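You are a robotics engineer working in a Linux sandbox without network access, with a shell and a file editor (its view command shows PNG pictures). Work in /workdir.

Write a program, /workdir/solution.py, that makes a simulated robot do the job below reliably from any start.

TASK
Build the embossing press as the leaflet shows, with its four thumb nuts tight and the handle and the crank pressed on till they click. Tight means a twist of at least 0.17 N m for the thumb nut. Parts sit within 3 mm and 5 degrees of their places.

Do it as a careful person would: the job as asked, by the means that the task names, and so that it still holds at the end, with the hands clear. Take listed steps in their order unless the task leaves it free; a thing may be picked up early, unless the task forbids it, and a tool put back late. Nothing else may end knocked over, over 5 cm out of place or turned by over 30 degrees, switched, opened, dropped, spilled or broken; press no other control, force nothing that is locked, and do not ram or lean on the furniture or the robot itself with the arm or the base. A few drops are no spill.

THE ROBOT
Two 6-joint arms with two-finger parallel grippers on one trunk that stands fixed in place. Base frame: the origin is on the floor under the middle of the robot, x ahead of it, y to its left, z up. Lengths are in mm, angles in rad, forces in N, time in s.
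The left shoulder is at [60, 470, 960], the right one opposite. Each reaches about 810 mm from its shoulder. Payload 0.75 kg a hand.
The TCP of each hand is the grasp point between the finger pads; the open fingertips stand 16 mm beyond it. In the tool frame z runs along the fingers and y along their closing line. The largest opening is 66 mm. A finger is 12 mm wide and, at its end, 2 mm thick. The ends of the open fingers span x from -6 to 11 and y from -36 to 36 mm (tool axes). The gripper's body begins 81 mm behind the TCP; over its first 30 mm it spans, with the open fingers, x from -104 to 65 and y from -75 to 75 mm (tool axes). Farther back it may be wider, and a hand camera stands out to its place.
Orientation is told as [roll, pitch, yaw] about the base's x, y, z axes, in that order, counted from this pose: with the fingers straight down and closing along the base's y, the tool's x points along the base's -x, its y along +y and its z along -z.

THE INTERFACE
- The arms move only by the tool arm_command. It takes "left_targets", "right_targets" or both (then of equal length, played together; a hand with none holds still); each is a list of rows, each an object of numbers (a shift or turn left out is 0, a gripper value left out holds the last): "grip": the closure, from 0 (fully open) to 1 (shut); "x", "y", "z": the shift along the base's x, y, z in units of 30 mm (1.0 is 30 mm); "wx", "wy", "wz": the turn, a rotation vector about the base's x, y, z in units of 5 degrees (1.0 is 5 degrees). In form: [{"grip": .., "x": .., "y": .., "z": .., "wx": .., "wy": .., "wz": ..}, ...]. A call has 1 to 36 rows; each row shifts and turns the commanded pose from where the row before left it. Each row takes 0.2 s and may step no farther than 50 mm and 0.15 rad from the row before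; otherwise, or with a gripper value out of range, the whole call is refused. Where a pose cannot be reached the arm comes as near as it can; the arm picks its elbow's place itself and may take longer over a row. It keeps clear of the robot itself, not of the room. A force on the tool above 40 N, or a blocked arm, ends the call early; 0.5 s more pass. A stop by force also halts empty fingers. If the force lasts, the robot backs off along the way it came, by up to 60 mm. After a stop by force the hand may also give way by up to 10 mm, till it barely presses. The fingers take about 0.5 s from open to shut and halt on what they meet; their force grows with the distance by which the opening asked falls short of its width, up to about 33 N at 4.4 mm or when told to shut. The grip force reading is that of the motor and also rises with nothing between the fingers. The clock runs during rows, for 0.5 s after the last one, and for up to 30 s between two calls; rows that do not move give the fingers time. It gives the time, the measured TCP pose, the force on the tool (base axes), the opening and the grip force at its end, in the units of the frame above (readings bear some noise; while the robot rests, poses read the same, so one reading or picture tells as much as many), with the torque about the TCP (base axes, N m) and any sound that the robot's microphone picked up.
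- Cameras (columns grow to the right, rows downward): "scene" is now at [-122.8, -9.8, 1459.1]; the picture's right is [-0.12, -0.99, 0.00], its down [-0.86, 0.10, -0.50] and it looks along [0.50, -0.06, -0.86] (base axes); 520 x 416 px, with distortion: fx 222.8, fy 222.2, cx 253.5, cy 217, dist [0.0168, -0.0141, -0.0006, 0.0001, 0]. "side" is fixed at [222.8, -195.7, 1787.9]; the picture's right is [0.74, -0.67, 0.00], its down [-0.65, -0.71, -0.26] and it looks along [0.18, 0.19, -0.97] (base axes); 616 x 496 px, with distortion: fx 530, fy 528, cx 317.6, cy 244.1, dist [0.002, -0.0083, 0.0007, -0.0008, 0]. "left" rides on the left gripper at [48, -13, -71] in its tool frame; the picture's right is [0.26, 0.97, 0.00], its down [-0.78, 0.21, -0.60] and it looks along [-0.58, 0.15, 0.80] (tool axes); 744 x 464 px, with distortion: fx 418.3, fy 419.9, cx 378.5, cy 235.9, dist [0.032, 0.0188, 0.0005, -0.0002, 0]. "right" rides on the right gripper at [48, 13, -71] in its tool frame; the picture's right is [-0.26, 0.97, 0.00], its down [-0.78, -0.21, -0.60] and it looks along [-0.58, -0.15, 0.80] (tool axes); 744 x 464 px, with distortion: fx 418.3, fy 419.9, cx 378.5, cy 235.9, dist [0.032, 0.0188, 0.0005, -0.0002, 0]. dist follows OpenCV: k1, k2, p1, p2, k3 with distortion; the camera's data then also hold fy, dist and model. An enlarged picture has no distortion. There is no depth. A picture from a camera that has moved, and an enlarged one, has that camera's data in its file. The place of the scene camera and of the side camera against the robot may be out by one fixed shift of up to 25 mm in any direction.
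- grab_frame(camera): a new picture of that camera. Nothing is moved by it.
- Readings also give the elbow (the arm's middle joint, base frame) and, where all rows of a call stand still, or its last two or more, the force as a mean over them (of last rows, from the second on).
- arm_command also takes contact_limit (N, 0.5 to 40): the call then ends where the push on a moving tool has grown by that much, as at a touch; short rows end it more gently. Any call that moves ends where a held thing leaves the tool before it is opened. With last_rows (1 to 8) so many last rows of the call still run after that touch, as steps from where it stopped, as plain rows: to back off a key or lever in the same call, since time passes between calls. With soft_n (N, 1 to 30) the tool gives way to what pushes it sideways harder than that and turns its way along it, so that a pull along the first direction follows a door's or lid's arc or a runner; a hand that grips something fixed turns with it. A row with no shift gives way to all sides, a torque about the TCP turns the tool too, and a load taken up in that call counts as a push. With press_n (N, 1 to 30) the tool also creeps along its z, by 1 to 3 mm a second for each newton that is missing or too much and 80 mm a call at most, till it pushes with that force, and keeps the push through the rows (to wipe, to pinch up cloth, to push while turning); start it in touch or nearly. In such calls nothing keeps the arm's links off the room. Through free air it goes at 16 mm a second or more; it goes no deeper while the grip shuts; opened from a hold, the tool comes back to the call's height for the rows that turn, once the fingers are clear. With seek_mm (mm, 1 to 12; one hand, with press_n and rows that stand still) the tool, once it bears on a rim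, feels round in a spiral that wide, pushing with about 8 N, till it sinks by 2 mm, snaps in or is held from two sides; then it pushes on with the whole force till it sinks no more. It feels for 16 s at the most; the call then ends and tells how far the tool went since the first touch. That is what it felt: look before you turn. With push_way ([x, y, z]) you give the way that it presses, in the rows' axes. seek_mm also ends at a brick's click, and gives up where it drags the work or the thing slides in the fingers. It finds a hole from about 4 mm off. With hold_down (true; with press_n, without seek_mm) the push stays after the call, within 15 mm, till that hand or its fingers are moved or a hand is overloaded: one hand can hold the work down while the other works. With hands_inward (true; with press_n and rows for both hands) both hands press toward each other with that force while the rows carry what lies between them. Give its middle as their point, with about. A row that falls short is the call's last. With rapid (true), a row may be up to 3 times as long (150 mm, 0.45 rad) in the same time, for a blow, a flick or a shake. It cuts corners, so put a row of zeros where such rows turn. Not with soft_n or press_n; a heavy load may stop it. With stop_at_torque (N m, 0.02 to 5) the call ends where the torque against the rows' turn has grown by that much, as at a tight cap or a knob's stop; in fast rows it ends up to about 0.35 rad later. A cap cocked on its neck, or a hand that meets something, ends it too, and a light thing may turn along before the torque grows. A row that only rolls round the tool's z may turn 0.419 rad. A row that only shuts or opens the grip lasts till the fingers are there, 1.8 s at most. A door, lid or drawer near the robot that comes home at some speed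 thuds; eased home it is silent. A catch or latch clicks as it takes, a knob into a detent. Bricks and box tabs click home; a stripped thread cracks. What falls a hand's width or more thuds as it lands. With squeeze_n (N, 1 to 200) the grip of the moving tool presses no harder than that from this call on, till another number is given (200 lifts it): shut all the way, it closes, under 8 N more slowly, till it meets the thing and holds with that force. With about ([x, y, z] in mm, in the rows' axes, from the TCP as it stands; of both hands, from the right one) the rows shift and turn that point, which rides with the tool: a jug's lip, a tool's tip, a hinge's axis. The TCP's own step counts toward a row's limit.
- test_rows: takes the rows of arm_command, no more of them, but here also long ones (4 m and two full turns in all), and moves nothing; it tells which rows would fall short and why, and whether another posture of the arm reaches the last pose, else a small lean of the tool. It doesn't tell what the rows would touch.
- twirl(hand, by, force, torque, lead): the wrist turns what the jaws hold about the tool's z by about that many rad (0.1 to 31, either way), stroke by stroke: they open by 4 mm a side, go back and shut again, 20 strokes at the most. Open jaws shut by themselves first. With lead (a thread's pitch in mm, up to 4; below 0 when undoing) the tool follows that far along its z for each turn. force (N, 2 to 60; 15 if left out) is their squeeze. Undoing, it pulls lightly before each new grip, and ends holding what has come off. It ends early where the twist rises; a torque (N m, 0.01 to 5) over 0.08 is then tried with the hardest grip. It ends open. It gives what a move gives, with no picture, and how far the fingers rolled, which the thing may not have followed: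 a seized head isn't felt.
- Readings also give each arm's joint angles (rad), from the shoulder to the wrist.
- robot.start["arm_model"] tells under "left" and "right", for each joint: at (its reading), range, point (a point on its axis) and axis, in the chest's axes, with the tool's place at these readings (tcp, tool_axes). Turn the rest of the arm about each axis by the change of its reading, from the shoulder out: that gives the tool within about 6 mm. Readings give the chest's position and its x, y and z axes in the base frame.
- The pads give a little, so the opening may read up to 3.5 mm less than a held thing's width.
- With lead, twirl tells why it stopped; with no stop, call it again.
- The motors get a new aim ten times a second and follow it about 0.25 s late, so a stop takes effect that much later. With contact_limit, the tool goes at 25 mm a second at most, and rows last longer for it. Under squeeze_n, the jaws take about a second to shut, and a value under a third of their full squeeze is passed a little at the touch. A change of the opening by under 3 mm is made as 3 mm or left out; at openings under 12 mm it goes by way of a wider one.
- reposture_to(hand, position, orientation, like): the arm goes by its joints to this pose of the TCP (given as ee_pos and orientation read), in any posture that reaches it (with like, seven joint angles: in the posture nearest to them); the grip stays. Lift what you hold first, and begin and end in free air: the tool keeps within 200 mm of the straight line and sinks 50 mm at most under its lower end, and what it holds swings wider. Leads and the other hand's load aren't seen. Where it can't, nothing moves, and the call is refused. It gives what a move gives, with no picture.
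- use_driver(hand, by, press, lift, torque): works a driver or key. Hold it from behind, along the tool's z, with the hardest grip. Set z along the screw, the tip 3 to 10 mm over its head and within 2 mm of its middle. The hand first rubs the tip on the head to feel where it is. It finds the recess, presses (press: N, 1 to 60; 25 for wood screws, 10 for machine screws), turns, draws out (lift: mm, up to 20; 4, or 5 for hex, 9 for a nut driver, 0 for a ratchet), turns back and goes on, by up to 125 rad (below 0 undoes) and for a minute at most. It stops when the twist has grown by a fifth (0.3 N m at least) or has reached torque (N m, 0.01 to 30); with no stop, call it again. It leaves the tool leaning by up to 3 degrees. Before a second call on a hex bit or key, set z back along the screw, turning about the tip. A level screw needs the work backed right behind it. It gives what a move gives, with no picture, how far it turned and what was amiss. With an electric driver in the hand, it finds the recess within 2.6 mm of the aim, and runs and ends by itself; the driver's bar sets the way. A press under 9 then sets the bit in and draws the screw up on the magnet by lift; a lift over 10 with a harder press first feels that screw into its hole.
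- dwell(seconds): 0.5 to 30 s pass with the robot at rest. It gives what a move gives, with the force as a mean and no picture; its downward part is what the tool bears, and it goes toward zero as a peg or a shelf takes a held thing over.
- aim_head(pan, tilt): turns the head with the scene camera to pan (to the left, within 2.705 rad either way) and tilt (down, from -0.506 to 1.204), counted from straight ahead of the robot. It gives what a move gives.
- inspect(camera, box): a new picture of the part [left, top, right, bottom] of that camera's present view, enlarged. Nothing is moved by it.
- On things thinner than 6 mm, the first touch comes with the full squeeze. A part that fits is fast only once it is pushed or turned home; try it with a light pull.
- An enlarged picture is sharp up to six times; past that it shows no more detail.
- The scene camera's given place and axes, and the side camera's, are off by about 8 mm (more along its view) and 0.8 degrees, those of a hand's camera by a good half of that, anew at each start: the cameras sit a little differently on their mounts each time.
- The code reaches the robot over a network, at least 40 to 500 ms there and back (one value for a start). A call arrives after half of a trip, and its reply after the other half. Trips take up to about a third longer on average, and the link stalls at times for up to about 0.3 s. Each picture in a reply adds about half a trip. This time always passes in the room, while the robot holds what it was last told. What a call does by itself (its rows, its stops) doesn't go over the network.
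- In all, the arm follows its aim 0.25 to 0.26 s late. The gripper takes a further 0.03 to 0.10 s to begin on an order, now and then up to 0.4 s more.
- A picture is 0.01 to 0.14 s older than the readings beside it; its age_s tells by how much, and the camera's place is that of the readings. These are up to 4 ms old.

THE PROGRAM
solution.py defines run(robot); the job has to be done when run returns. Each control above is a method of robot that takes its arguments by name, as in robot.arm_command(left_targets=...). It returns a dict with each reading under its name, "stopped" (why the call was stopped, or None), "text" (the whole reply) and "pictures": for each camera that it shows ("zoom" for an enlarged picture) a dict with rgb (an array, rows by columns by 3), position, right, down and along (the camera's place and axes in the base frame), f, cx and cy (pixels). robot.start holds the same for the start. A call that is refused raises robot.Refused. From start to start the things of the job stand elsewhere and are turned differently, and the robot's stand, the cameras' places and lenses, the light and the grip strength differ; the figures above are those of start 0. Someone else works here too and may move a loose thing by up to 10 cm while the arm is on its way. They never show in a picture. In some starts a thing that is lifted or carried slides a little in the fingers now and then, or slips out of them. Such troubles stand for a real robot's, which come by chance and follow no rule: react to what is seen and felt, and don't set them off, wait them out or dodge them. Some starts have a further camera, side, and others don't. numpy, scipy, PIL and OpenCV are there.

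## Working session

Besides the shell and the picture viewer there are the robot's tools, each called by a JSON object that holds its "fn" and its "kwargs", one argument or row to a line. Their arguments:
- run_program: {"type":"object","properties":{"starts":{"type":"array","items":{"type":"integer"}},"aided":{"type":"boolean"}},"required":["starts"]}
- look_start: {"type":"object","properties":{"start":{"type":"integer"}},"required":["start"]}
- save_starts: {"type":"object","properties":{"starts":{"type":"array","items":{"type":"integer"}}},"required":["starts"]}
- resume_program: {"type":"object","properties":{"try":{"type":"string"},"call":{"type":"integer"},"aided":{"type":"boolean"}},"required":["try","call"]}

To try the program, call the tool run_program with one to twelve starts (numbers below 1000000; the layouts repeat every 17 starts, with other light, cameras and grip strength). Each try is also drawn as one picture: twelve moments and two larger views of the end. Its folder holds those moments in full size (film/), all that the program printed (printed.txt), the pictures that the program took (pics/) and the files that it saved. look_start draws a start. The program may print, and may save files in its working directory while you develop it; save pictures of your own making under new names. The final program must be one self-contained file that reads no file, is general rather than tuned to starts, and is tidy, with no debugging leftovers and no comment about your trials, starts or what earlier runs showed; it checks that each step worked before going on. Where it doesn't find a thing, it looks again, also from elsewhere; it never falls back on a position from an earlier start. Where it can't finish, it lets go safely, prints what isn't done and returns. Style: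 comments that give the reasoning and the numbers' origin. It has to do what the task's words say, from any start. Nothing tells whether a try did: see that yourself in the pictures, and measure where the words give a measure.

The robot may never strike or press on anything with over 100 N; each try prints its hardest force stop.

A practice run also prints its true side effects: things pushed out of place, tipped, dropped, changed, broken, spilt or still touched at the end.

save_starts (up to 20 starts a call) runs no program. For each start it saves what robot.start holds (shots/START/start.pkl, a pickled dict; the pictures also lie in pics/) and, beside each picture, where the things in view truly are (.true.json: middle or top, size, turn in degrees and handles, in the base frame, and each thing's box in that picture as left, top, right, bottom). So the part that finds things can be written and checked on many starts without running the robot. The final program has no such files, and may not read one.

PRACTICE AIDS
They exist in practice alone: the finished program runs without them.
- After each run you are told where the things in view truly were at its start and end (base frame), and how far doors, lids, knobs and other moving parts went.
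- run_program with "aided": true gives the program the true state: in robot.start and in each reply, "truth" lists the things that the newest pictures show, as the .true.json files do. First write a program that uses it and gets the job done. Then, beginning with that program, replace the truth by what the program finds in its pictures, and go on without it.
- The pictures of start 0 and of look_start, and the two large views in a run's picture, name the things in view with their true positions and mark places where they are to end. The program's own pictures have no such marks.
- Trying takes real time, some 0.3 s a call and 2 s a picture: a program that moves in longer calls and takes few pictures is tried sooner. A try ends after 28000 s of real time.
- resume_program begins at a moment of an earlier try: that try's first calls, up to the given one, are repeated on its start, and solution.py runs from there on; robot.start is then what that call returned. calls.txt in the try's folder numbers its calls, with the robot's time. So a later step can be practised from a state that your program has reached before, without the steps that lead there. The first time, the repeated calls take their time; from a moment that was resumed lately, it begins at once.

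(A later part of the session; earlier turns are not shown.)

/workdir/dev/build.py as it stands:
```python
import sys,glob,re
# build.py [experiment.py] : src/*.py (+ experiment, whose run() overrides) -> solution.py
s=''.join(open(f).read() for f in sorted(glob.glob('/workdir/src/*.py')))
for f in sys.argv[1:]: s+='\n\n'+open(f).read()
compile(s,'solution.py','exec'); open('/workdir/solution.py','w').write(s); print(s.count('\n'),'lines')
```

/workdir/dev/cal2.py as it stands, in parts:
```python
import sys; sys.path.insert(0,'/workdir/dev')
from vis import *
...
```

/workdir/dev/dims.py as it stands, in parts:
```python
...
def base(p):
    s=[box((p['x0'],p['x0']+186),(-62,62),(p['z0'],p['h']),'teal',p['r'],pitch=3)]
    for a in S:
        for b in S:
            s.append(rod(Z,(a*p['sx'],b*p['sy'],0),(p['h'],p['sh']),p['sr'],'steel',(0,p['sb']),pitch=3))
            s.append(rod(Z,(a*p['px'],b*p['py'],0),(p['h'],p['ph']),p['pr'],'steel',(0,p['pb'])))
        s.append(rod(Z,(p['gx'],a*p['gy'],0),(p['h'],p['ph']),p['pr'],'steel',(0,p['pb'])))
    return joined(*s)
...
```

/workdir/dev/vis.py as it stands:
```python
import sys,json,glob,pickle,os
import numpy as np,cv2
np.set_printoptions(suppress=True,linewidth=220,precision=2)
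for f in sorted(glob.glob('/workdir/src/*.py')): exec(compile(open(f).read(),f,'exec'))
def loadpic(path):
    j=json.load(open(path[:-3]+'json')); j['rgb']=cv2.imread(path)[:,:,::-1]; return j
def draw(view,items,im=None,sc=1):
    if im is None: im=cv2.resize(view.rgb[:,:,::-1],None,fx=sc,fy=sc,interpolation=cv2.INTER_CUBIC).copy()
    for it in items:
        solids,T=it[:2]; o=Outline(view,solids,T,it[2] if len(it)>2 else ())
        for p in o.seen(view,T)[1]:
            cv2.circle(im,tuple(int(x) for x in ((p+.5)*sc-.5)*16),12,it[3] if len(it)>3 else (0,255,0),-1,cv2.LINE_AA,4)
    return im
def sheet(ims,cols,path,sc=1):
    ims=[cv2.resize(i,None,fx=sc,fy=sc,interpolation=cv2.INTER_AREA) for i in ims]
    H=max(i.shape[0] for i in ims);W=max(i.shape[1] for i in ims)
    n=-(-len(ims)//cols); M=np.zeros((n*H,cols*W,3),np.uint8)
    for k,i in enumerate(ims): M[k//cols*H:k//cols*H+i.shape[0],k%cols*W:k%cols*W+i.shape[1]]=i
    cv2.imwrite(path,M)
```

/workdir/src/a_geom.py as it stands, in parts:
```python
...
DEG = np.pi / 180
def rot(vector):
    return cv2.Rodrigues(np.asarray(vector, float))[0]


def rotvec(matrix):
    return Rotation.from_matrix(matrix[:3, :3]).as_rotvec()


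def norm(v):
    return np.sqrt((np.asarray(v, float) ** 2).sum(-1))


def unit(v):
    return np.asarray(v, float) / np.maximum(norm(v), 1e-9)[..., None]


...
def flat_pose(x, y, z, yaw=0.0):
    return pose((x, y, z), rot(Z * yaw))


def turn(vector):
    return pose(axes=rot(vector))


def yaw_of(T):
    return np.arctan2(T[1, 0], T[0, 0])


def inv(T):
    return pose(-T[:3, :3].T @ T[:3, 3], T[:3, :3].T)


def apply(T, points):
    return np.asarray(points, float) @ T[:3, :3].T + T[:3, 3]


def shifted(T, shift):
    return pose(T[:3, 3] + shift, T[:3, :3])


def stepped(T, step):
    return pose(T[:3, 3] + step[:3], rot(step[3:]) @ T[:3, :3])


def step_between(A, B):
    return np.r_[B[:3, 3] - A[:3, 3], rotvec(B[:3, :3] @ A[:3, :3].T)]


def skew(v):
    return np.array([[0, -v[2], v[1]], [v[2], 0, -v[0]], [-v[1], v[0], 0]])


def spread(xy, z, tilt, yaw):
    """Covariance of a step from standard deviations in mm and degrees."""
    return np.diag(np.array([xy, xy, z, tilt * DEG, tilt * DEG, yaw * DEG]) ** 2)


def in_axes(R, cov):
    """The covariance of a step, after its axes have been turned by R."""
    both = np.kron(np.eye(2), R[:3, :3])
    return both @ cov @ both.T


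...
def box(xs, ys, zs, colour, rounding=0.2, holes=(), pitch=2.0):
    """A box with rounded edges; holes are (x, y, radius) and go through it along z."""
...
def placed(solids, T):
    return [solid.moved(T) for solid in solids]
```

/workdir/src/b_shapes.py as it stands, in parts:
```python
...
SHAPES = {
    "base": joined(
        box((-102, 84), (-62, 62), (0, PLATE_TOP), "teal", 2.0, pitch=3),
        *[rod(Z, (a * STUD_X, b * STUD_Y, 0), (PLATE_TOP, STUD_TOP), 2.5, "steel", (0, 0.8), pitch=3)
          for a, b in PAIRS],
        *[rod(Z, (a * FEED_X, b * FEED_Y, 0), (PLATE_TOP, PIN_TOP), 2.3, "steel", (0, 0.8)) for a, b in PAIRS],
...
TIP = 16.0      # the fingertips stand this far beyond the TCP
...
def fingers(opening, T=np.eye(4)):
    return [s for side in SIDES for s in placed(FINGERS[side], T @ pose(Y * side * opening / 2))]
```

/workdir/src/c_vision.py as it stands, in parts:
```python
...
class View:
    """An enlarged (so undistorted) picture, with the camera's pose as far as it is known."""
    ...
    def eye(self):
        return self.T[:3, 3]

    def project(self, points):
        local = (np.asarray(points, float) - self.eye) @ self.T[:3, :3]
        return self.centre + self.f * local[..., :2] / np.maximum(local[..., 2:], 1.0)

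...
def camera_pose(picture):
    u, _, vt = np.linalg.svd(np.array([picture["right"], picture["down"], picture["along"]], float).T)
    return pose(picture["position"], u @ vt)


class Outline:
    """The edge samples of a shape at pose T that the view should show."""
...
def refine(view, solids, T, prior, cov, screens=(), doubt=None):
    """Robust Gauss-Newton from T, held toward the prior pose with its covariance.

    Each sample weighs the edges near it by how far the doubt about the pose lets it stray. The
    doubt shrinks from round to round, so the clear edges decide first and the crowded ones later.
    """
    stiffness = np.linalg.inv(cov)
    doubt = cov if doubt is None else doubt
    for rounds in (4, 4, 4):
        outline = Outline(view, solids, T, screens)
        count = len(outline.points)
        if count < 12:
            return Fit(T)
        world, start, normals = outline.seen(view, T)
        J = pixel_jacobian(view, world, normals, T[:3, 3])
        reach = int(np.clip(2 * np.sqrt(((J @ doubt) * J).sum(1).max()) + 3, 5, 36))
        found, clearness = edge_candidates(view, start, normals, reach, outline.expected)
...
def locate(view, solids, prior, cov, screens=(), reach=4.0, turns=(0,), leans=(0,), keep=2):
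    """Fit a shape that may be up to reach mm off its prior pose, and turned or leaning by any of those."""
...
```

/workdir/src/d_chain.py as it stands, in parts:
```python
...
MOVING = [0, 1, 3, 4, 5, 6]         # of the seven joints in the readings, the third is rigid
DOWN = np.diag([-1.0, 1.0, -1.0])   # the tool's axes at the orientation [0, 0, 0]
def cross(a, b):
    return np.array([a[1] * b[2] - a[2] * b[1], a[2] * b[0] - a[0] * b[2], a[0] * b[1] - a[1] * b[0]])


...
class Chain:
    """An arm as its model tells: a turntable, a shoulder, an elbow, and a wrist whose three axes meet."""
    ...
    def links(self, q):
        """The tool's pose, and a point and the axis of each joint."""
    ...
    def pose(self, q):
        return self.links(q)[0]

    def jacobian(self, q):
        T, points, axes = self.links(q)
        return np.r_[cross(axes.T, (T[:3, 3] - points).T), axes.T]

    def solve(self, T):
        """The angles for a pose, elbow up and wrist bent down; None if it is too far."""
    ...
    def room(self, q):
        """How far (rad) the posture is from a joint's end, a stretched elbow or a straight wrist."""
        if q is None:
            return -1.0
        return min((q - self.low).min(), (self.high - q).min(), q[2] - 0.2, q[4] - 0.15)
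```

View /workdir/v/a.png

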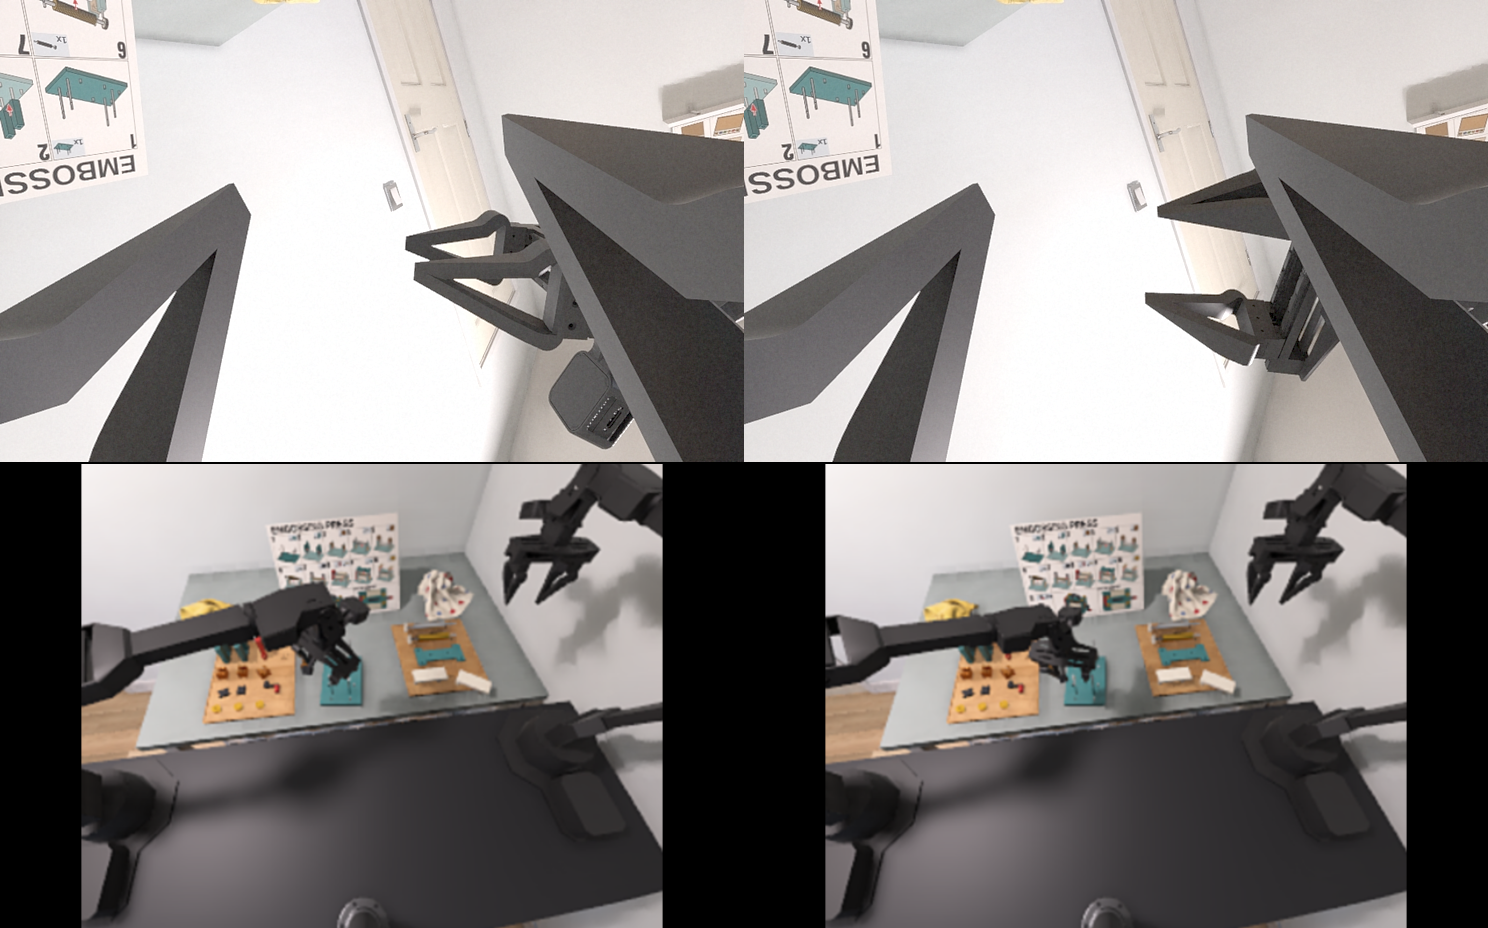

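```bash
cd /workdir && cat > /tmp/d.py <<'E'
import sys; sys.path.insert(0,'/workdir/dev')
from vis import *
ims=[]
for s in range(1,18):
    d=glob.glob(f'runs/00[78]_start{s}')[0]; S=pickle.load(open(d+'/survey.pkl','rb'))
    t=pickle.load(open(f'shots/{s}/start.pkl','rb'))
    v=View(S[0]); xs,ys=np.mgrid[900:150:-3,480:-650:-3]
    uv=v.project(np.dstack([xs,ys,xs*0+743])).astype(np.float32); im=cv2.remap(v.rgb[:,:,::-1].copy(),uv,None,cv2.INTER_LINEAR)
    for y in(470,-470): cv2.circle(im,((480-y)//3,(900-60)//3),590//3,(0,0,255),1)
    for x in(300,500,700): cv2.line(im,(0,(900-x)//3),(10,(900-x)//3),(0,255,0),2)
    cv2.putText(im,str(s%17),(5,20),0,.7,(0,255,255),2); ims.append(im)
sheet(ims,4,'v/a.png')
E
python /tmp/d.py
```

```text
(no output)
```

View /workdir/v/a.png

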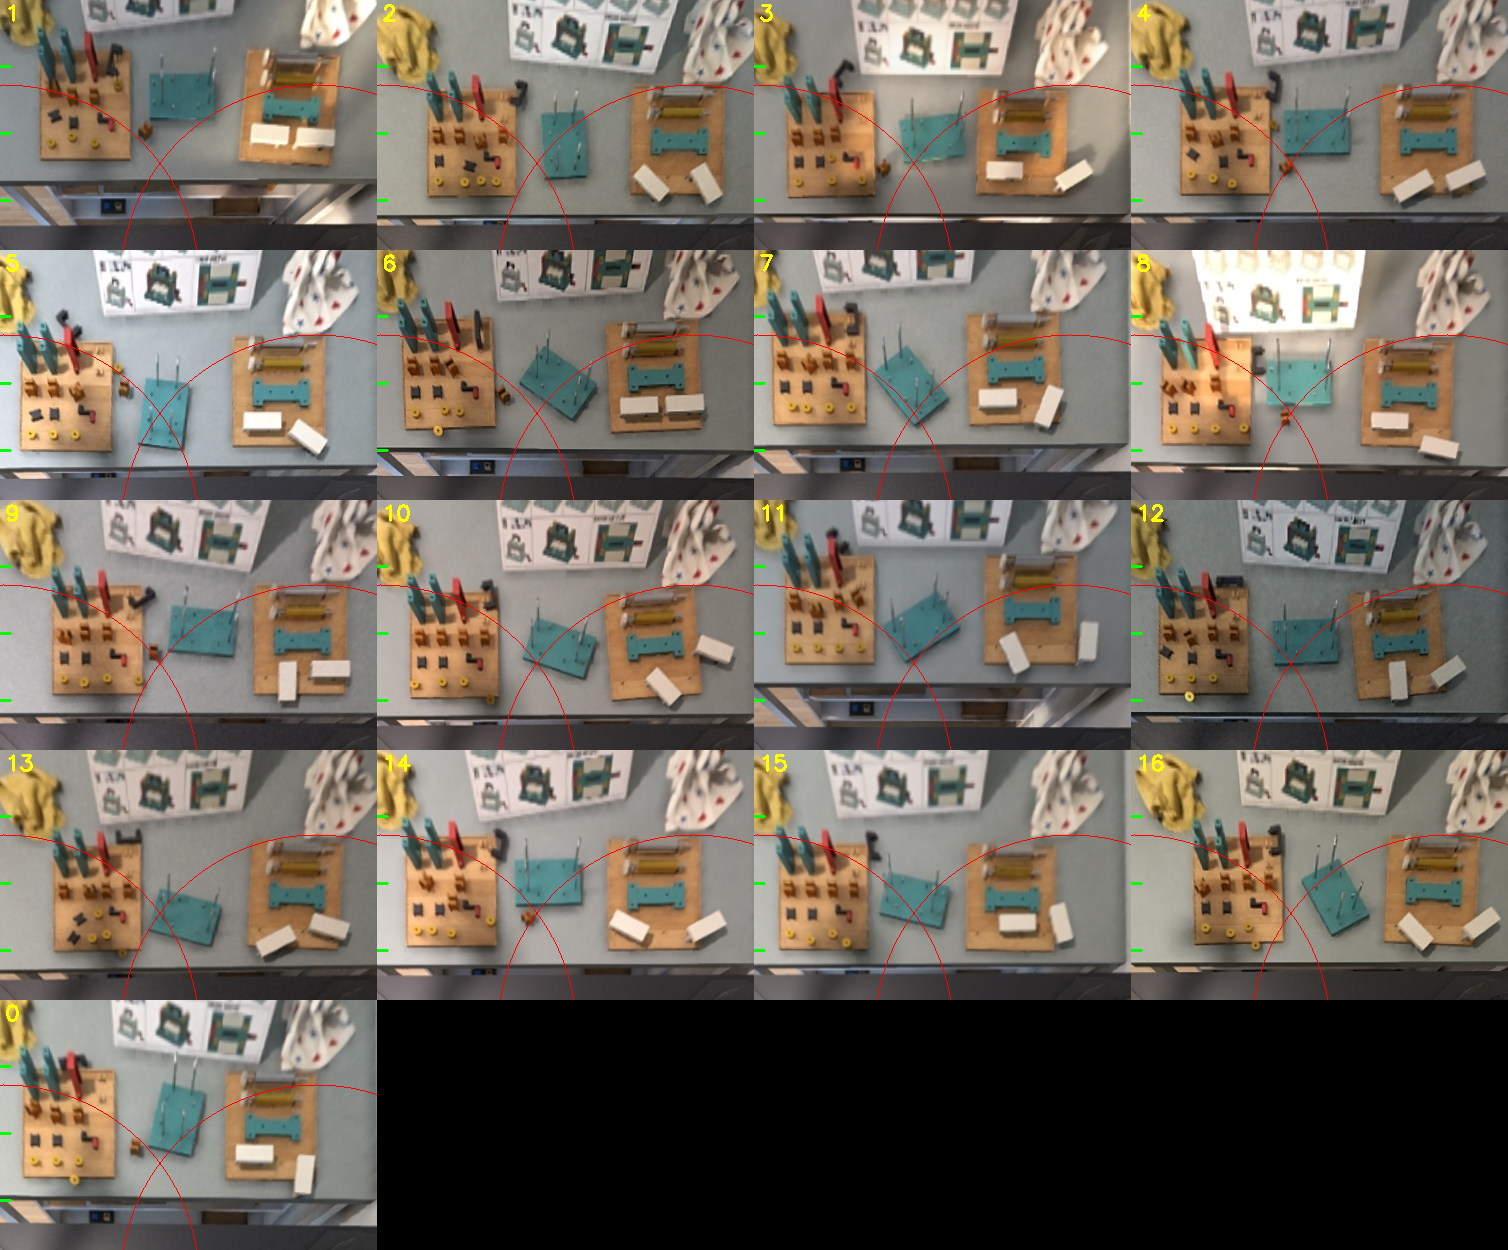

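```bash
cd /workdir
cat > src/e_belief.py <<'E'


# ----------------------------------------------------------------------------------------------
# What is known about where things are: one Kalman filter over the arms' errors, the cameras'
# mounts and the parts' poses. So every look at a part also calibrates the arm that looks.
# ----------------------------------------------------------------------------------------------

def lever(offset):
    """Turns a step about one point into the same motion about the point that far from it."""
    A = np.eye(6)
    A[:3, 3:] = -skew(offset)
    return A


class Thing:
    """A part or a camera. Its pose is kept in the axes of its holder: an arm, a part, or the room."""

    def __init__(self, kind, local, holder=None):
        self.kind, self.local, self.holder = kind, local, holder
        self.solids = SHAPES.get(kind, [])
        self.slot = None

    @property
    def frame(self):
        return np.eye(4) if self.holder is None else self.holder.T

    @property
    def T(self):
        return self.frame @ self.local

    @property
    def body(self):
        return placed(self.solids, self.T)

    @property
    def corners(self):
        return apply(self.T, np.concatenate([s.corners for s in self.solids]))

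    def motion(self, point):
        return lever(point - self.T[:3, 3]) @ np.kron(np.eye(2), self.frame[:3, :3])

    def correct(self, step):
        self.local = stepped(self.local, step)


class Belief:
    def __init__(self):
        self.items = []
        self.cov = np.zeros((0, 0))

    def add(self, item, cov):
        item.slot = np.arange(len(cov)) + len(self.cov)
        self.cov = np.pad(self.cov, (0, len(cov)))
        self.items.append(item)
        self.loosen(item.slot, cov)
        return item

    def loosen(self, slot, cov):
        self.cov[np.ix_(slot, slot)] += cov

    def forget(self, slot, cov):
        self.cov[slot] = self.cov[:, slot] = 0
        self.loosen(slot, cov)

    def put(self, thing, T, cov, holder=None):
        """The thing is now at T, give or take cov (room axes), and moves with that holder."""
        thing.holder = holder
        thing.local = inv(thing.frame) @ T
        self.forget(thing.slot, in_axes(thing.frame.T, cov))

    def sensitivity(self, thing, other):
        """How the thing's pose, as seen from the other, changes with all the unknowns."""
        H = np.zeros((6, len(self.cov)))
        point = thing.T[:3, 3]
        for sign, link in ((1, thing), (-1, other)):
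            while link is not None:
                H[:, link.slot] += sign * link.motion(point)
                link = link.holder
        return H

    def doubt(self, thing, other):
        H = self.sensitivity(thing, other)
        return H @ self.cov @ H.T + spread(0.02, 0.02, 0.01, 0.01)

    def learn(self, thing, camera, fit):
        """Take in a fit that was made with doubt(thing, camera) as its prior."""
        H, doubt = self.sensitivity(thing, camera), self.doubt(thing, camera)
        gain = self.cov @ H.T @ np.linalg.inv(doubt)
        left = np.linalg.inv(np.linalg.inv(doubt) + fit.information)
        self.cov -= gain @ (doubt - left) @ gain.T
        self.cov = (self.cov + self.cov.T) / 2
        seen = inv(camera.T) @ fit.T
        for _ in range(2):      # the second round makes up for the first being linear
            change = gain @ step_between(thing.T, camera.T @ seen)
            self.cov += np.diag((0.05 * change) ** 2)
            for item in self.items:
                if change[item.slot].any():
                    item.correct(change[item.slot])
E
cat > src/f_arm.py <<'E'


# ----------------------------------------------------------------------------------------------
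# The arms.
# ----------------------------------------------------------------------------------------------

# A joint stops this far (rad) short of its aim, and sags by this much for each mm that its load
# stands out. Both come from comparing aims with readings; the rest is learnt move by move.
FRICTION = np.array([2.7, 13.2, 7.6, 3.0, 3.8, 2.5]) / 1e3
SAG = np.array([0, 4.3, 2.8, 3.0, 1.0, 0]) / 1e5
SCATTER = np.array([1.3, 3.0, 4.5, 2.0, 3.5, 2.5]) / 1e3
ROW_UNITS = np.array([30, 30, 30, 5 * DEG, 5 * DEG, 5 * DEG])
WIDEST = 66.0


class Trouble(Exception):
    """A step didn't work out; whoever asked for it may try another way."""


class Arm:
    """One arm. Postures q are in the terms of the readings; poses T are true ones.

    The filter's unknowns are the joints' zero errors, the error of the arm's stand, and the
    rounding of the present readings.
    """

    holder = None

    def __init__(self, robot, name, belief):
        self.robot, self.name, self.belief = robot, name, belief
        self.side = 1 if name == "left" else -1
        self.chain = Chain(robot.start["arm_model"][name], robot.start["chest position"])
        self.zeros, self.rounding, self.stand = np.zeros(6), np.zeros(6), np.eye(4)
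        # The task gives 2 to 6 degrees at the tool; pictures show that most of it is in the wrist.
        belief.add(self, np.diag(np.r_[[0.012] * 3, [0.04] * 3, [5] * 3, [0.008] * 3, [0] * 6] ** 2))
        self.q, self.squeeze, self.held = self.chain.at, None, None
        self.read(robot.start)
        self.guess_aim(np.zeros(6))

    def pose_at(self, q):
        return self.stand @ self.chain.pose(q + self.zeros + self.rounding)

    def posture(self, T, room=0.04):
        """The posture that puts the tool at T, or None."""
        q = self.chain.solve(inv(self.stand) @ T)
        if q is None or self.chain.room(q - self.zeros) < room:
            return None
        return q - self.zeros - self.rounding

    def motion(self, point):
        joints = np.kron(np.eye(2), self.stand[:3, :3]) @ self.chain.jacobian(self.q + self.zeros)
        joints = lever(point - self.T[:3, 3]) @ joints
        return np.c_[joints, lever(point - self.chain.shoulder), joints]

    def correct(self, change):
        self.zeros, self.rounding = self.zeros + change[:6], self.rounding + change[12:]
        shoulder = pose(self.chain.shoulder)
        self.stand = stepped(shoulder, change[6:12]) @ inv(shoulder) @ self.stand
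        self.T = self.pose_at(self.q)

    def read(self, reply):
        axes = Rotation.from_euler("xyz", reply[self.name + "_orientation"]).as_matrix() @ DOWN
        q = np.array(reply[self.name + "_joint angles"])[MOVING]
        # The pose is given more finely than the angles, so they are trimmed to it.
        miss = step_between(self.chain.pose(q), pose(reply[self.name + "_ee_pos"], axes))
        q = q + np.clip(np.linalg.lstsq(self.chain.jacobian(q), miss, rcond=None)[0], -0.01, 0.01)
        moved = np.abs(q - self.q)
        if moved.max() > 3e-4:
            # Encoder steps are 1.5 mrad; what the links flex by changes slowly with the posture.
            self.rounding = np.zeros(6)
            self.belief.forget(self.slot[12:], np.eye(6) * 0.0007 ** 2)
            self.belief.loosen(self.slot[:6], np.eye(6) * 0.0012 ** 2 * min(norm(moved), 1))
        self.q, self.T = q, self.pose_at(q)
        self.opening = reply[self.name + "_gripper_width"]
        self.force = np.array(reply[self.name + "_ft_force"])
        self.reply = reply

    def sag(self, q):
        T, points, axes = self.chain.links(q)
        loads = np.array([points[4]] * 3 + [T[:3, 3]] * 3)
        return SAG * cross(axes.T, (loads - points).T)[2]

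    def guess_aim(self, ways):
        """After a call that sets the aim by itself, the aim is taken to fit the readings."""
        self.aim = self.chain.pose(self.q + self.sag(self.q) + ways * FRICTION)
        self.bias, self.bias_doubt = np.zeros(6), 25 * SCATTER ** 2

    def call(self, control, **arguments):
        try:
            self.read(getattr(self.robot, control)(**arguments))
        except self.robot.Refused as refusal:
            raise Trouble(f"the {self.name} arm refused: {refusal}") from None
        return self.reply

    def send(self, aims, opening=None, **options):
        """Play rows that lead through these aims of the joints. Tells whether all were played."""
        rows, reached, aim = [], [], self.aim
        for q in aims:
            whole = step_between(aim, self.chain.pose(q))
            count = int(max(norm(whole[:3]) / 48, norm(whole[3:]) / 0.145)) + 1
            step = np.r_[np.round(whole[:3] / count, 1), np.round(whole[3:] / count, 4)]    # as the robot rounds
            for _ in range(count):
                aim = stepped(aim, step)
                reached.append(aim)
                rows.append(dict(zip(("x", "y", "z", "wx", "wy", "wz"), (step / ROW_UNITS).tolist())))
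        if opening is not None:
            rows[0]["grip"] = float(np.clip(1 - opening / WIDEST, 0, 1))
        for first in range(0, len(rows), 36):
            self.call("arm_command", **{self.name + "_targets": rows[first:first + 36]}, **options)
            self.aim = reached[first:first + 36][-1]
            if self.reply["stopped"]:
                self.guess_aim(np.zeros(6))
                return False
        return True

    def play(self, path, free=True, **options):
        """Follow postures, aiming ahead by each joint's friction. A joint that isn't to move is
        aimed at the middle of its dead band, where friction holds it fast."""
        path = np.array([self.q] * 3 + list(path))
        ways = np.clip((path[3:] - path[:-3]) / 0.002, -1, 1)
        ways = np.where(np.abs(path[3:] - path[2:-1]) > 0.002, np.sign(path[3:] - path[2:-1]), ways)
        done = self.send([q + self.sag(q) + self.bias + w * FRICTION for q, w in zip(path[3:], ways)], **options)
        if done and free:
            self.bias_doubt += SCATTER ** 2 * (0.1 + 3 * min(norm(path[-1] - path[0]), 1))
            gain = np.abs(ways[-1]) * self.bias_doubt / (self.bias_doubt + SCATTER ** 2)
            self.bias = np.clip(self.bias + gain * (path[-1] - self.q), -0.08, 0.08)
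            self.bias_doubt *= 1 - gain
        return done

    def line(self, goal, start=None, pitch=12.0, room=0.0):
        """Postures along the straight way to a pose, about pitch mm apart; None if out of reach."""
        start = self.T if start is None else start
        whole = step_between(start, goal)
        count = int(max(norm(whole[:3]), 200 * norm(whole[3:])) / pitch) + 1
        path = [self.posture(stepped(start, whole * (i + 1) / count), room) for i in range(count)]
        if any(q is None for q in path) or (count > 1 and np.abs(np.diff(path, axis=0)).max() > 1.0):
            return None
        return path

    def slide(self, goal, pitch=12.0, **options):
        path = self.line(goal, pitch=pitch, room=-0.1)
        if path is None:
            raise Trouble(f"the {self.name} arm doesn't reach")
        return self.play(path, **options)

    def miss(self, goal):
        """How far off the tool is, in mm; a turn counts as it shows 40 mm from the TCP."""
        step = step_between(self.T, goal)
        return max(norm(step[:3] * (1, 1, 0.7)), 40 * norm(step[3:]))

    def settle(self, goal, within, tries=5):
        for _ in range(tries):
            if self.miss(goal) < within:
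                break
            self.slide(goal)
        return self.miss(goal) < 2 * within

    def grip(self, opening, squeeze=None):
        options = {} if squeeze in (None, self.squeeze) else {"squeeze_n": squeeze}
        self.squeeze = squeeze or self.squeeze
        row = {"grip": float(np.clip(1 - opening / WIDEST, 0, 1))}
        self.call("arm_command", **{self.name + "_targets": [row, row]}, **options)
E
cat > src/g_sight.py <<'E'


# ----------------------------------------------------------------------------------------------
# Looking at things.
# ----------------------------------------------------------------------------------------------

TABLE = 740.0       # heights count from the table's top; a different stand shows as an error of the arms


class Camera(Thing):
    def __init__(self, robot, name, picture, local, holder=None):
        super().__init__(name, local, holder)
        self.robot = robot
        self.f, self.centre = picture["f"], np.array([picture["cx"], picture["cy"]])
        self.size = np.array(picture["rgb"].shape[1::-1])

    def look(self, points=None, margin=6.0):
        """An enlarged picture that holds the points with a margin (mm), or else the whole view."""
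        low, high = np.zeros(2), self.size
        if points is not None:
            local = apply(inv(self.T), points)
            depth = np.maximum(local[:, 2:], 20)
            low = np.clip(self.centre + self.f * ((local[:, :2] - margin) / depth).min(0), 0, self.size)
            high = np.clip(self.centre + self.f * ((local[:, :2] + margin) / depth).max(0), 0, self.size)
        extent = self.size * np.clip(((high - low) / self.size).max(), 1 / 6, 1)    # sharp up to six times
        corner = np.clip((low + high - extent) / 2, 0, self.size - extent)
        reply = self.robot.inspect(camera=self.kind, box=[int(v) for v in np.r_[corner, corner + extent]])
        view = View(reply["pictures"]["zoom"], self.T)
        view.camera = self
        return view


class Sight:
    """The robot's arms and cameras, and the parts that it knows of."""

    def __init__(self, robot):
        self.robot, self.belief, self.parts = robot, Belief(), []
        self.arms = [Arm(robot, name, self.belief) for name in ("left", "right")]
        for arm in self.arms:
            picture = robot.start["pictures"][arm.name]
            mount = inv(arm.T) @ camera_pose(picture)
            arm.camera = self.belief.add(Camera(robot, arm.name, picture, mount, arm), spread(5, 5, 0.7, 0.7))
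            arm.fingers = self.belief.add(Thing("fingers", np.eye(4), arm), spread(0.05, 0.05, 0.05, 0.05))

    def screens(self, view, thing):
        """All that may hide some of the thing in this view."""
        middle = thing.corners.mean(0)
        reach = norm(thing.corners - middle).max() + 15
        sight = np.linspace(view.eye, middle, 30)
        solids = [s for arm in self.arms if thing is not arm.fingers for s in fingers(arm.opening, arm.T)]
        solids += [s for arm in self.arms if view.camera is not arm.camera for s in placed(PALM, arm.T)]
        for part in self.parts:
            if part is not thing and norm(sight - part.T[:3, 3]).min() < reach + 130:
                solids += part.body
        return [s for s in solids if norm(sight - s.middle).min() < reach + s.reach]

    def fit(self, view, thing):
        """Search the view for the thing as widely as the doubt about it asks."""
        view.T = view.camera.T
        doubt = self.belief.doubt(thing, view.camera)
        deviation = np.sqrt(np.diag(doubt))
        pitch = np.clip(6 / norm(thing.corners - thing.corners.mean(0)).max(), 4 * DEG, 12 * DEG)

        def angles(sigma, most):
            count = min(int(2.2 * sigma / pitch + 0.3), most)
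            return np.arange(-count, count + 1) * pitch

        turns, leans = angles(deviation[5], 5), angles(deviation[3:5].max(), 1)
        return locate(view, thing.solids, thing.T, doubt, self.screens(view, thing), 1.5 + 3 * deviation[:3].max(),
                      turns, leans)

    def see(self, view, thing, least=0.5):
        """Find the thing near where it should be and learn from that. Tells whether it is there."""
        fit = self.fit(view, thing)
        if fit.quality >= least:
            self.belief.learn(thing, view.camera, fit)
            view.T = view.camera.T
        return fit.quality >= least
E
cat >> src/b_shapes.py <<'E'


# The rest of a hand: the fingers' feet on their rail, the housings on both sides, and the wrist.
PALM = [box((-30, 28), (-68, 68), (-81, -56), "black"), box((-40, 40), (-75, 75), (-125, -81), "black"),
        box((-104, -30), (-26, 26), (-150, -70), "black"), box((25, 68), (-35, 35), (-115, -64), "black"),
        box((-45, 45), (-45, 45), (-235, -125), "black")]
E
sed -i 's/    for rounds in (4, 4, 4):/    for rounds in (4, 4, 4):/' src/c_vision.py
cat > dev/hooks.py <<'E'
# ---- dev only: recording, overlays
import pickle, time, os, traceback
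np.set_printoptions(suppress=True, linewidth=200, precision=1)
_LOG = open('log.txt', 'w', buffering=1)
class Rec:
    def __init__(s, r):
        s._r = r; s.start = r.start; s.Refused = r.Refused; s.n = 0; s.t = 0; s.truth = r.start.get('truth'); s.pics = 0
        global REC; REC = s
    def __getattr__(s, name):
        if name.startswith('__'): raise AttributeError(name)
        def f(**k):
            out = getattr(s._r, name)(**k); s.n += 1; s.t = out.get('t', s.t); s.truth = out.get('truth') or s.truth
            s.pics += name in ('inspect', 'grab_frame')
            extra = [l for l in out['text'].split('\n') if not l.startswith(('t:', 'left', 'right', 'chest', 'head'))]
            if name not in ('inspect', 'grab_frame') and (extra or out['stopped']): log('   !', name, out['stopped'], ' | '.join(extra)[:400])
            return out
        return f
    def __getstate__(s): return {}
def log(*a): print('[%d %.0fs]' % (REC.n, REC.t), *a, file=_LOG)
def sd(step): return step / [1, 1, 1, DEG, DEG, DEG]
def overlay(view, items, name):
    im = cv2.LUT(view.rgb[:, :, ::-1].copy(), (255 * (np.arange(256) / 255) ** .75).astype(np.uint8))
    for solids, T, scr, col in items:
        o = Outline(view, solids, T, scr, most=500)
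        if len(o.points):
            for p in o.seen(view, T)[1]: cv2.circle(im, tuple(int(x) for x in p * 16), 10, col, -1, cv2.LINE_AA, 4)
    cv2.putText(im, name, (3, 16), 0, .6, (0, 0, 0), 3); cv2.putText(im, name, (3, 16), 0, .6, (0, 255, 255), 1)
    os.makedirs('o', exist_ok=True); cv2.imwrite('o/' + name.replace(' ', '_') + '.jpg', im)
_fit = Sight.fit
def _fit2(self, view, thing, *a, **k):
    t0 = time.process_time(); f = _fit(self, view, thing, *a, **k); t1 = time.process_time() - t0
    d = np.sqrt(np.diag(self.belief.doubt(thing, view.camera)))
    log('   fit', view.camera.kind[0], thing.kind, 'q %.2f n %d' % (f.quality, len(f.hits)), 'd', sd(step_between(thing.T, f.T)), 'sd', sd(d), '%.1fs' % t1)
    overlay(view, [(thing.solids, f.T, self.screens(view, thing), (0, 255, 0) if f.quality > .5 else (0, 0, 255))], '%04d %s %.2f' % (REC.n, thing.kind, f.quality))
    return f
Sight.fit = _fit2
NAMES = {'press base': ('base', (-9, 0, 55)), 'side frame': ('frame', (0, 0, 36.5)), 'bronze bearing block': ('block', (0, 0, 14)), 'pressure pad': ('pad', (0, 0, 5)),
         'plain steel roller': ('steel roller', (5.5, 0, 0)), 'ribbed brass roller': ('brass roller', (-4, 0, 0)), 'feed plate': ('feed plate', (0, 0, 20.5)),
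         'gear guard': ('guard', (0, 0, 38)), 'top bridge': ('bridge', (0, 0, 4)), 'thumb nut': ('nut', (0, 0, 7))}
def true_pose(t):
    kind, c = NAMES[t['name']]
    return kind, flat_pose(*t['centre'], (t['yaw'] - 90 * ('roller' in kind)) * DEG) @ pose(-np.array(c))
E
cat > /tmp/e2.py <<'E'
def swing(arm,T,**k):
    q=arm.posture(T); n=int(max(norm(step_between(arm.T,T)[:3])/35,np.abs(q-arm.q).max()/.11))+1
    arm.play(np.linspace(arm.q,q,n+1)[1:],**k)
def view_pose(arm,P,dist,lean=None,roll=0):
    r=unit((P-arm.chain.shoulder)*[1,1,0]); az=np.arctan2(r[1],r[0])
    for l in np.arange(0 if lean is None else lean,1.2,.1):
        R=rot(Z*az)@rot(-Y*l)@DOWN@rot(Z*roll); T=pose(axes=R); C=T@arm.camera.local
        T=shifted(T,P-C[:3,3]-dist*unit(C[:3,:3]@[0,-.15,1]))
        if arm.posture(T,.15) is not None: return T
def setup(robot):
    S=Sight(robot)
    for arm in S.arms:
        T=pose((520,arm.side*330,1180),rot(-1.1*Y)@DOWN); swing(arm,T); log('miss',sd(step_between(T,arm.T)))
        for o in (66,20):
            if o<66: arm.grip(o)
            arm.fingers.solids=fingers(arm.opening); S.see(arm.camera.look(),arm.fingers)
        log(arm.camera.local[:3,3],rotvec(arm.camera.local)*100)
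        swing(arm,pose((300,arm.side*400,1080),DOWN),opening=66)
    for t in robot.start['truth']:
        k,T=true_pose(t); S.parts.append(S.belief.add(Thing(k,T),spread(3,.3 if k!='base' else .02,.1,2)))
    return S
def run(robot):
    robot=Rec(robot); S=setup(robot); base=S.parts[0]; base.local[2,3]=740
    for arm in S.arms:
        for roll,lean in ((0,0),(1.2,.3),(-1.2,0)):
            T=view_pose(arm,apply(base.T,(0,0,30)),290,lean,roll); swing(arm,T); log('miss',sd(step_between(T,arm.T)))
            S.see(arm.camera.look(),base)
        log(arm.name,arm.zeros*1e3,arm.stand[:3,3],np.sqrt(np.diag(S.belief.cov))[arm.slot]*1e3)
        swing(arm,pose((300,arm.side*400,1080),DOWN))
    pickle.dump(S,open('/workdir/dev/state.pkl','wb')); log('saved')
E
python dev/build.py dev/hooks.py /tmp/e2.py
```

```text
1030 lines
```

{"fn": "run_program", "kwargs": {
  "starts": [5],
  "aided": true
}}

```text
start 5: the program crashed; ended at 49 s after 24 calls; force stops 0; side effects: none; picture: runs/016_start5/film.png
truly, at the start (base frame, mm): press base middle [394.0, -17.0, 795.0], turned -8.0 degrees; side frame middle [550.0, 349.0, 782.0], turned -91.0 degrees; side frame middle [549.0, 291.0, 782.0], turned -91.0 degrees; bronze bearing block middle [464.0, 352.0, 760.0], turned -91.0 degrees; bronze bearing block middle [462.0, 290.0, 760.0], turned -91.0 degrees; bronze bearing block middle [451.0, 225.0, 760.0], turned -146.0 degrees; bronze bearing block middle [465.0, 93.0, 754.0], turned -102.0 degrees; pressure pad middle [394.0, 343.0, 751.0], turned -162.0 degrees; pressure pad middle [397.0, 292.0, 751.0], turned -91.0 degrees; plain steel roller middle [579.0, -353.0, 762.0], turned -1.0 degrees; ribbed brass roller middle [523.0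, -343.0, 762.0], turned -1.0 degrees; feed plate middle [350.0, -284.0, 766.0], turned -91.0 degrees; feed plate middle [308.0, -407.0, 764.0], turned 57.0 degrees; gear guard middle [547.0, 227.0, 784.0], turned -91.0 degrees; top bridge middle [443.0, -346.0, 759.0], turned -91.0 degrees; thumb nut middle [336.0, 355.0, 753.0], turned -91.0 degrees
truly, at the end (base frame, mm): press base middle [394.0, -17.0, 795.0], turned -8.0 degrees; side frame middle [550.0, 349.0, 782.0], turned -91.0 degrees; side frame middle [549.0, 291.0, 782.0], turned -91.0 degrees; bronze bearing block middle [464.0, 352.0, 760.0], turned -91.0 degrees; bronze bearing block middle [462.0, 290.0, 760.0], turned -91.0 degrees; bronze bearing block middle [451.0, 225.0, 760.0], turned -146.0 degrees; bronze bearing block middle [465.0, 93.0, 754.0], turned -102.0 degrees; pressure pad middle [394.0, 343.0, 751.0], turned -162.0 degrees; pressure pad middle [397.0, 292.0, 751.0], turned -91.0 degrees; plain steel roller middle [579.0, -353.0, 762.0], turned -1.0 degrees; ribbed brass roller middle [523.0, -343.0, 762.0], turned -1.0 degrees; feed plate middle [350.0, -284.0, 766.0], turned -91.0 degrees; feed plate middle [308.0, -407.0, 764.0], turned 57.0 degrees; gear guard middle [547.0, 227.0, 784.0], turned -91.0 degrees; top bridge middle [443.0, -346.0, 759.0], turned -91.0 degrees; thumb nut middle [336.0, 355.0, 753.0], turned -91.0 degrees
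Traceback (most recent call last):
  File "solution.py", line 1030, in run
    pickle.dump(S,open('/workdir/dev/state.pkl','wb')); log('saved')
    ~~~~~~~~~~~^^^^^^^^^^^^^^^^^^^^^^^^^^^^^^^^^^^^^^^
_pickle.PicklingError: Can't pickle <class '<run_path>.Sight'>: import of module '<run_path>' failed
```

```bash
cd /workdir && cat runs/016*/log.txt
```

```text
[1 3s] miss [-0.3  0.4 -1.8 -0.2  0.3  0.6]
[2 3s]    fit l fingers q 0.89 n 253 d [ 6.1  0.7  2.   0.3  0.2 -0.6] sd [5.  5.1 5.1 0.7 0.7 0.7] 0.1s
[4 4s]    fit l fingers q 0.82 n 402 d [ 0.1 -0.   0.1 -0.  -0.1  0.1] sd [0.3 0.1 0.2 0.1 0.1 0.2] 0.1s
[4 4s] [ 52.1 -13.3 -75. ] [-55.  -41.4 125.7]
[6 10s] miss [-0.3 -0.5 -1.7  0.1  0.2 -0.3]
[7 10s]    fit r fingers q 0.84 n 262 d [ 5.3 -0.9 -0.3 -0.2  0.6  0.4] sd [5.  5.1 5.1 0.7 0.7 0.7] 0.1s
[9 12s]    fit r fingers q 0.82 n 328 d [ 0.   0.1  0.1  0.1 -0.  -0.1] sd [0.3 0.1 0.2 0.1 0.1 0.2] 0.1s
[9 12s] [ 50.9  15.8 -75.8] [-45.4 -59.5 176.2]
[11 18s] miss [-2.6 -1.7 -2.4  0.2  0.4 -0.3]
[12 18s]    fit l base q 0.86 n 593 d [-2.9 -3.9  3.8  0.   0.1 -2.7] sd [19.1 18.9 11.5  2.5  2.4  3.2] 0.3s
[13 22s] miss [ 1.7  0.5 -0.4 -0.4 -0.3  0.6]
[14 22s]    fit l base q 0.79 n 554 d [-0.7  2.8 -1.2  0.4 -0.3  0.1] sd [2.  3.  1.8 0.4 0.5 0.2] 0.1s
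[15 28s] miss [-0.8 -0.5  1.1  0.1  0.4 -0.3]
[16 28s]    fit l base q 0.89 n 599 d [-0.2 -1.3 -0.2 -0.2 -0.  -0. ] sd [1.6 1.4 1.5 0.3 0.2 0.2] 0.1s
[16 28s] left [-0.9  2.2 -1.2  1.4 -0.8 46.6] [ 0.9  1.6 -3.1] [   8.7    8.3    9.     5.     7.5    7.8 3900.6 3370.8 3068.3    5.8    5.8    7.1    0.7    0.7    0.7    0.7    0.7    0.7]
[18 35s] miss [ 1.2  0.9 -1.4 -0.4  0.2  0.3]
[19 35s]    fit r base q 0.83 n 579 d [ 6.8  7.   6.4 -0.1 -2.7  2.6] sd [18.6 18.7 11.2  2.5  2.4  2.5] 0.2s
[20 38s] miss [ 0.3 -1.9 -4.3 -0.2  0.4 -0.1]
[21 38s]    fit r base q 0.88 n 588 d [ 0.   1.8  1.   0.2 -0.2  0.1] sd [1.9 1.6 1.4 0.3 0.3 0.2] 0.1s
[22 44s] miss [ 1.2 -1.2  2.1  0.5 -0.8 -0.5]
[23 44s]    fit r base q 0.88 n 588 d [ 0.1 -1.3 -0.4 -0.2 -0.  -0.1] sd [1.6 1.7 1.5 0.3 0.2 0.2] 0.1s
[23 44s] right [-10.4   4.    5.3  45.4  18.2  23.5] [ 7.3 -1.  -0.6] [   8.3    8.6    9.4    5.3    9.6    6.4 3602.1 3033.6 3538.     6.2    5.3    7.     0.7    0.7    0.7    0.7    0.7    0.7]
```

```bash
cd /workdir && cat >> dev/hooks.py <<'E'
import sys, types
def _module():
    m = types.ModuleType(__name__); m.__dict__.update(globals()); sys.modules[__name__] = m
def save(S, tag=''):
    _module()
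    class P(pickle.Pickler):
        def persistent_id(s, o): return 'robot' if isinstance(o, Rec) else None
    with open('state%d.pkl' % REC.n, 'wb') as f: P(f).dump(S)
    log('SAVED', tag)
def load(path):
    _module()
    class U(pickle.Unpickler):
        def persistent_load(s, p): return REC
        def find_class(s, m, n): return globals()[n] if m == '<run_path>' else super().find_class(m, n)
    REC.n = int(path.split('state')[-1][:-4])
    return U(open(path, 'rb')).load()
E
sed -i '/^def run/,$d' /tmp/e2.py; cp /tmp/e2.py dev/exp0.py; cat >> dev/exp0.py <<'E'
def calib(robot):
    S=setup(robot); base=S.parts[0]; base.local[2,3]=740
    for arm in S.arms:
        for roll,lean in ((0,0),(1.2,.3),(-1.2,0)):
            T=view_pose(arm,apply(base.T,(0,0,30)),290,lean,roll); swing(arm,T)
            S.see(arm.camera.look(),base)
        swing(arm,pose((300,arm.side*400,1080),DOWN))
    return S
def G(tip,yaw=0,lean=0,side=0):
    return pose(tip,rot(Z*yaw)@DOWN@rot(Y*lean)@rot(X*side))@pose((-3.65,0,-TIP))
def st(arm,tag,goal=None):
    r=arm.reply; log(tag,'' if goal is None else sd(step_between(goal,arm.T)),'F',arm.force,r[arm.name+'_wrist_torque'],'w',arm.opening,r[arm.name+'_gripper_force'])
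def pick(S,arm,part,g,opening,up=45,squeeze=200):
    swing(arm,shifted(part.T@g,Z*(up+90)),opening=66); arm.slide(shifted(part.T@g,Z*up))
    S.see(arm.camera.look(part.corners),part)
    arm.slide(shifted(part.T@g,Z*up*.6),opening=opening); arm.slide(part.T@g,pitch=5); arm.settle(part.T@g,1); st(arm,'at',part.T@g)
    arm.grip(0,squeeze); st(arm,'shut',part.T@g)
    S.belief.put(part,part.T,spread(1.5,1,2,2),arm)
def peek(cam,name,pts=None):
    v=cam.look(pts); overlay(v,[],'%04d %s'%(REC.n,name)); return v
E
cat > /tmp/e3.py <<'E'
def run(robot):
    robot=Rec(robot); S=calib(robot); save(S); L,R=S.arms; base=S.parts[0]
    g=G((-66,0,45)); pick(S,L,base,g,66,up=80)
    goal=flat_pose(395,-40,740,35*DEG)@g
    L.slide(goal,pitch=6,free=False); st(L,'dragged',goal)
    L.slide(goal,pitch=6,free=False); st(L,'dragged',goal)
    L.play([L.q],free=False); st(L,'relaxed',goal)
    L.grip(66); st(L,'open',goal); S.belief.put(base,flat_pose(*base.T[:2,3],740,yaw_of(base.T)),spread(4,.02,.02,3))
    L.slide(shifted(L.T,Z*100)); swing(L,view_pose(L,apply(base.T,(0,0,30)),290)); S.see(L.camera.look(),base); log(base.T[:3,3],yaw_of(base.T)/DEG); save(S)
    fr=S.parts[2]; log(fr.T[:3,3],yaw_of(fr.T)/DEG)
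    g=G((0,-26,50),np.pi/2); pick(S,L,fr,g,36,up=60)
    L.slide(shifted(L.T,Z*150)); st(L,'lifted'); S.see(L.camera.look(),fr); log('inhand',sd(step_between(inv(g),fr.local)))
    goal=lambda h:base.T@pose((-66,0,h))@turn(Z*np.pi)@inv(fr.local)
    swing(L,goal(150)); L.slide(goal(113)); 
    for i in range(2):
        v=L.camera.look(); S.see(v,fr); S.see(v,base); st(L,'hover',goal(113))
        for k in range(4): L.slide(goal(112)); st(L,'  settle',goal(112))
    save(S)
    for h in (102,90,60,30,14,8):
        L.slide(goal(h),pitch=3,free=False); st(L,'down %d'%h,goal(h))
    v=L.camera.look(); S.belief.loosen(fr.slot,spread(1,1,2,2)); S.see(v,fr); S.see(v,base)
    L.grip(30); st(L,'open',goal(14)); L.slide(shifted(L.T,Z*100)); peek(L.camera,'end')
E
python dev/build.py dev/hooks.py dev/exp0.py /tmp/e3.py
```

```text
1081 lines
```

{"fn": "run_program", "kwargs": {
  "starts": [5],
  "aided": true
}}

```text
start 5: the program crashed; ended at 61 s after 31 calls; force stops 0; side effects: press base is still touched; picture: runs/017_start5/film.png
truly, at the start (base frame, mm): press base middle [394.0, -17.0, 795.0], turned -8.0 degrees; side frame middle [550.0, 349.0, 782.0], turned -91.0 degrees; side frame middle [549.0, 291.0, 782.0], turned -91.0 degrees; bronze bearing block middle [464.0, 352.0, 760.0], turned -91.0 degrees; bronze bearing block middle [462.0, 290.0, 760.0], turned -91.0 degrees; bronze bearing block middle [451.0, 225.0, 760.0], turned -146.0 degrees; bronze bearing block middle [465.0, 93.0, 754.0], turned -102.0 degrees; pressure pad middle [394.0, 343.0, 751.0], turned -162.0 degrees; pressure pad middle [397.0, 292.0, 751.0], turned -91.0 degrees; plain steel roller middle [579.0, -353.0, 762.0], turned -1.0 degrees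; ribbed brass roller middle [523.0, -343.0, 762.0], turned -1.0 degrees; feed plate middle [350.0, -284.0, 766.0], turned -91.0 degrees; feed plate middle [308.0, -407.0, 764.0], turned 57.0 degrees; gear guard middle [547.0, 227.0, 784.0], turned -91.0 degrees; top bridge middle [443.0, -346.0, 759.0], turned -91.0 degrees; thumb nut middle [336.0, 355.0, 753.0], turned -91.0 degrees
truly, at the end (base frame, mm): press base middle [394.0, -17.0, 795.0], turned -8.0 degrees; side frame middle [550.0, 349.0, 782.0], turned -91.0 degrees; side frame middle [549.0, 291.0, 782.0], turned -91.0 degrees; bronze bearing block middle [464.0, 352.0, 760.0], turned -91.0 degrees; bronze bearing block middle [462.0, 290.0, 760.0], turned -91.0 degrees; bronze bearing block middle [451.0, 225.0, 760.0], turned -146.0 degrees; bronze bearing block middle [465.0, 93.0, 754.0], turned -102.0 degrees; pressure pad middle [394.0, 343.0, 751.0], turned -162.0 degrees; pressure pad middle [397.0, 292.0, 751.0], turned -91.0 degrees; plain steel roller middle [579.0, -353.0, 762.0], turned -1.0 degrees; ribbed brass roller middle [523.0, -343.0, 762.0], turned -1.0 degrees; feed plate middle [350.0, -284.0, 766.0], turned -91.0 degrees; feed plate middle [308.0, -407.0, 764.0], turned 57.0 degrees; gear guard middle [547.0, 227.0, 784.0], turned -91.0 degrees; top bridge middle [443.0, -346.0, 759.0], turned -91.0 degrees; thumb nut middle [336.0, 355.0, 753.0], turned -91.0 degrees
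Traceback (most recent call last):
  File "solution.py", line 1064, in run
    L.slide(goal,pitch=6,free=False); st(L,'dragged',goal)
    ~~~~~~~^^^^^^^^^^^^^^^^^^^^^^^^^
  File "solution.py", line 857, in slide
    raise Trouble(f"the {self.name} arm doesn't reach")
<run_path>.Trouble: the left arm doesn't reach
```

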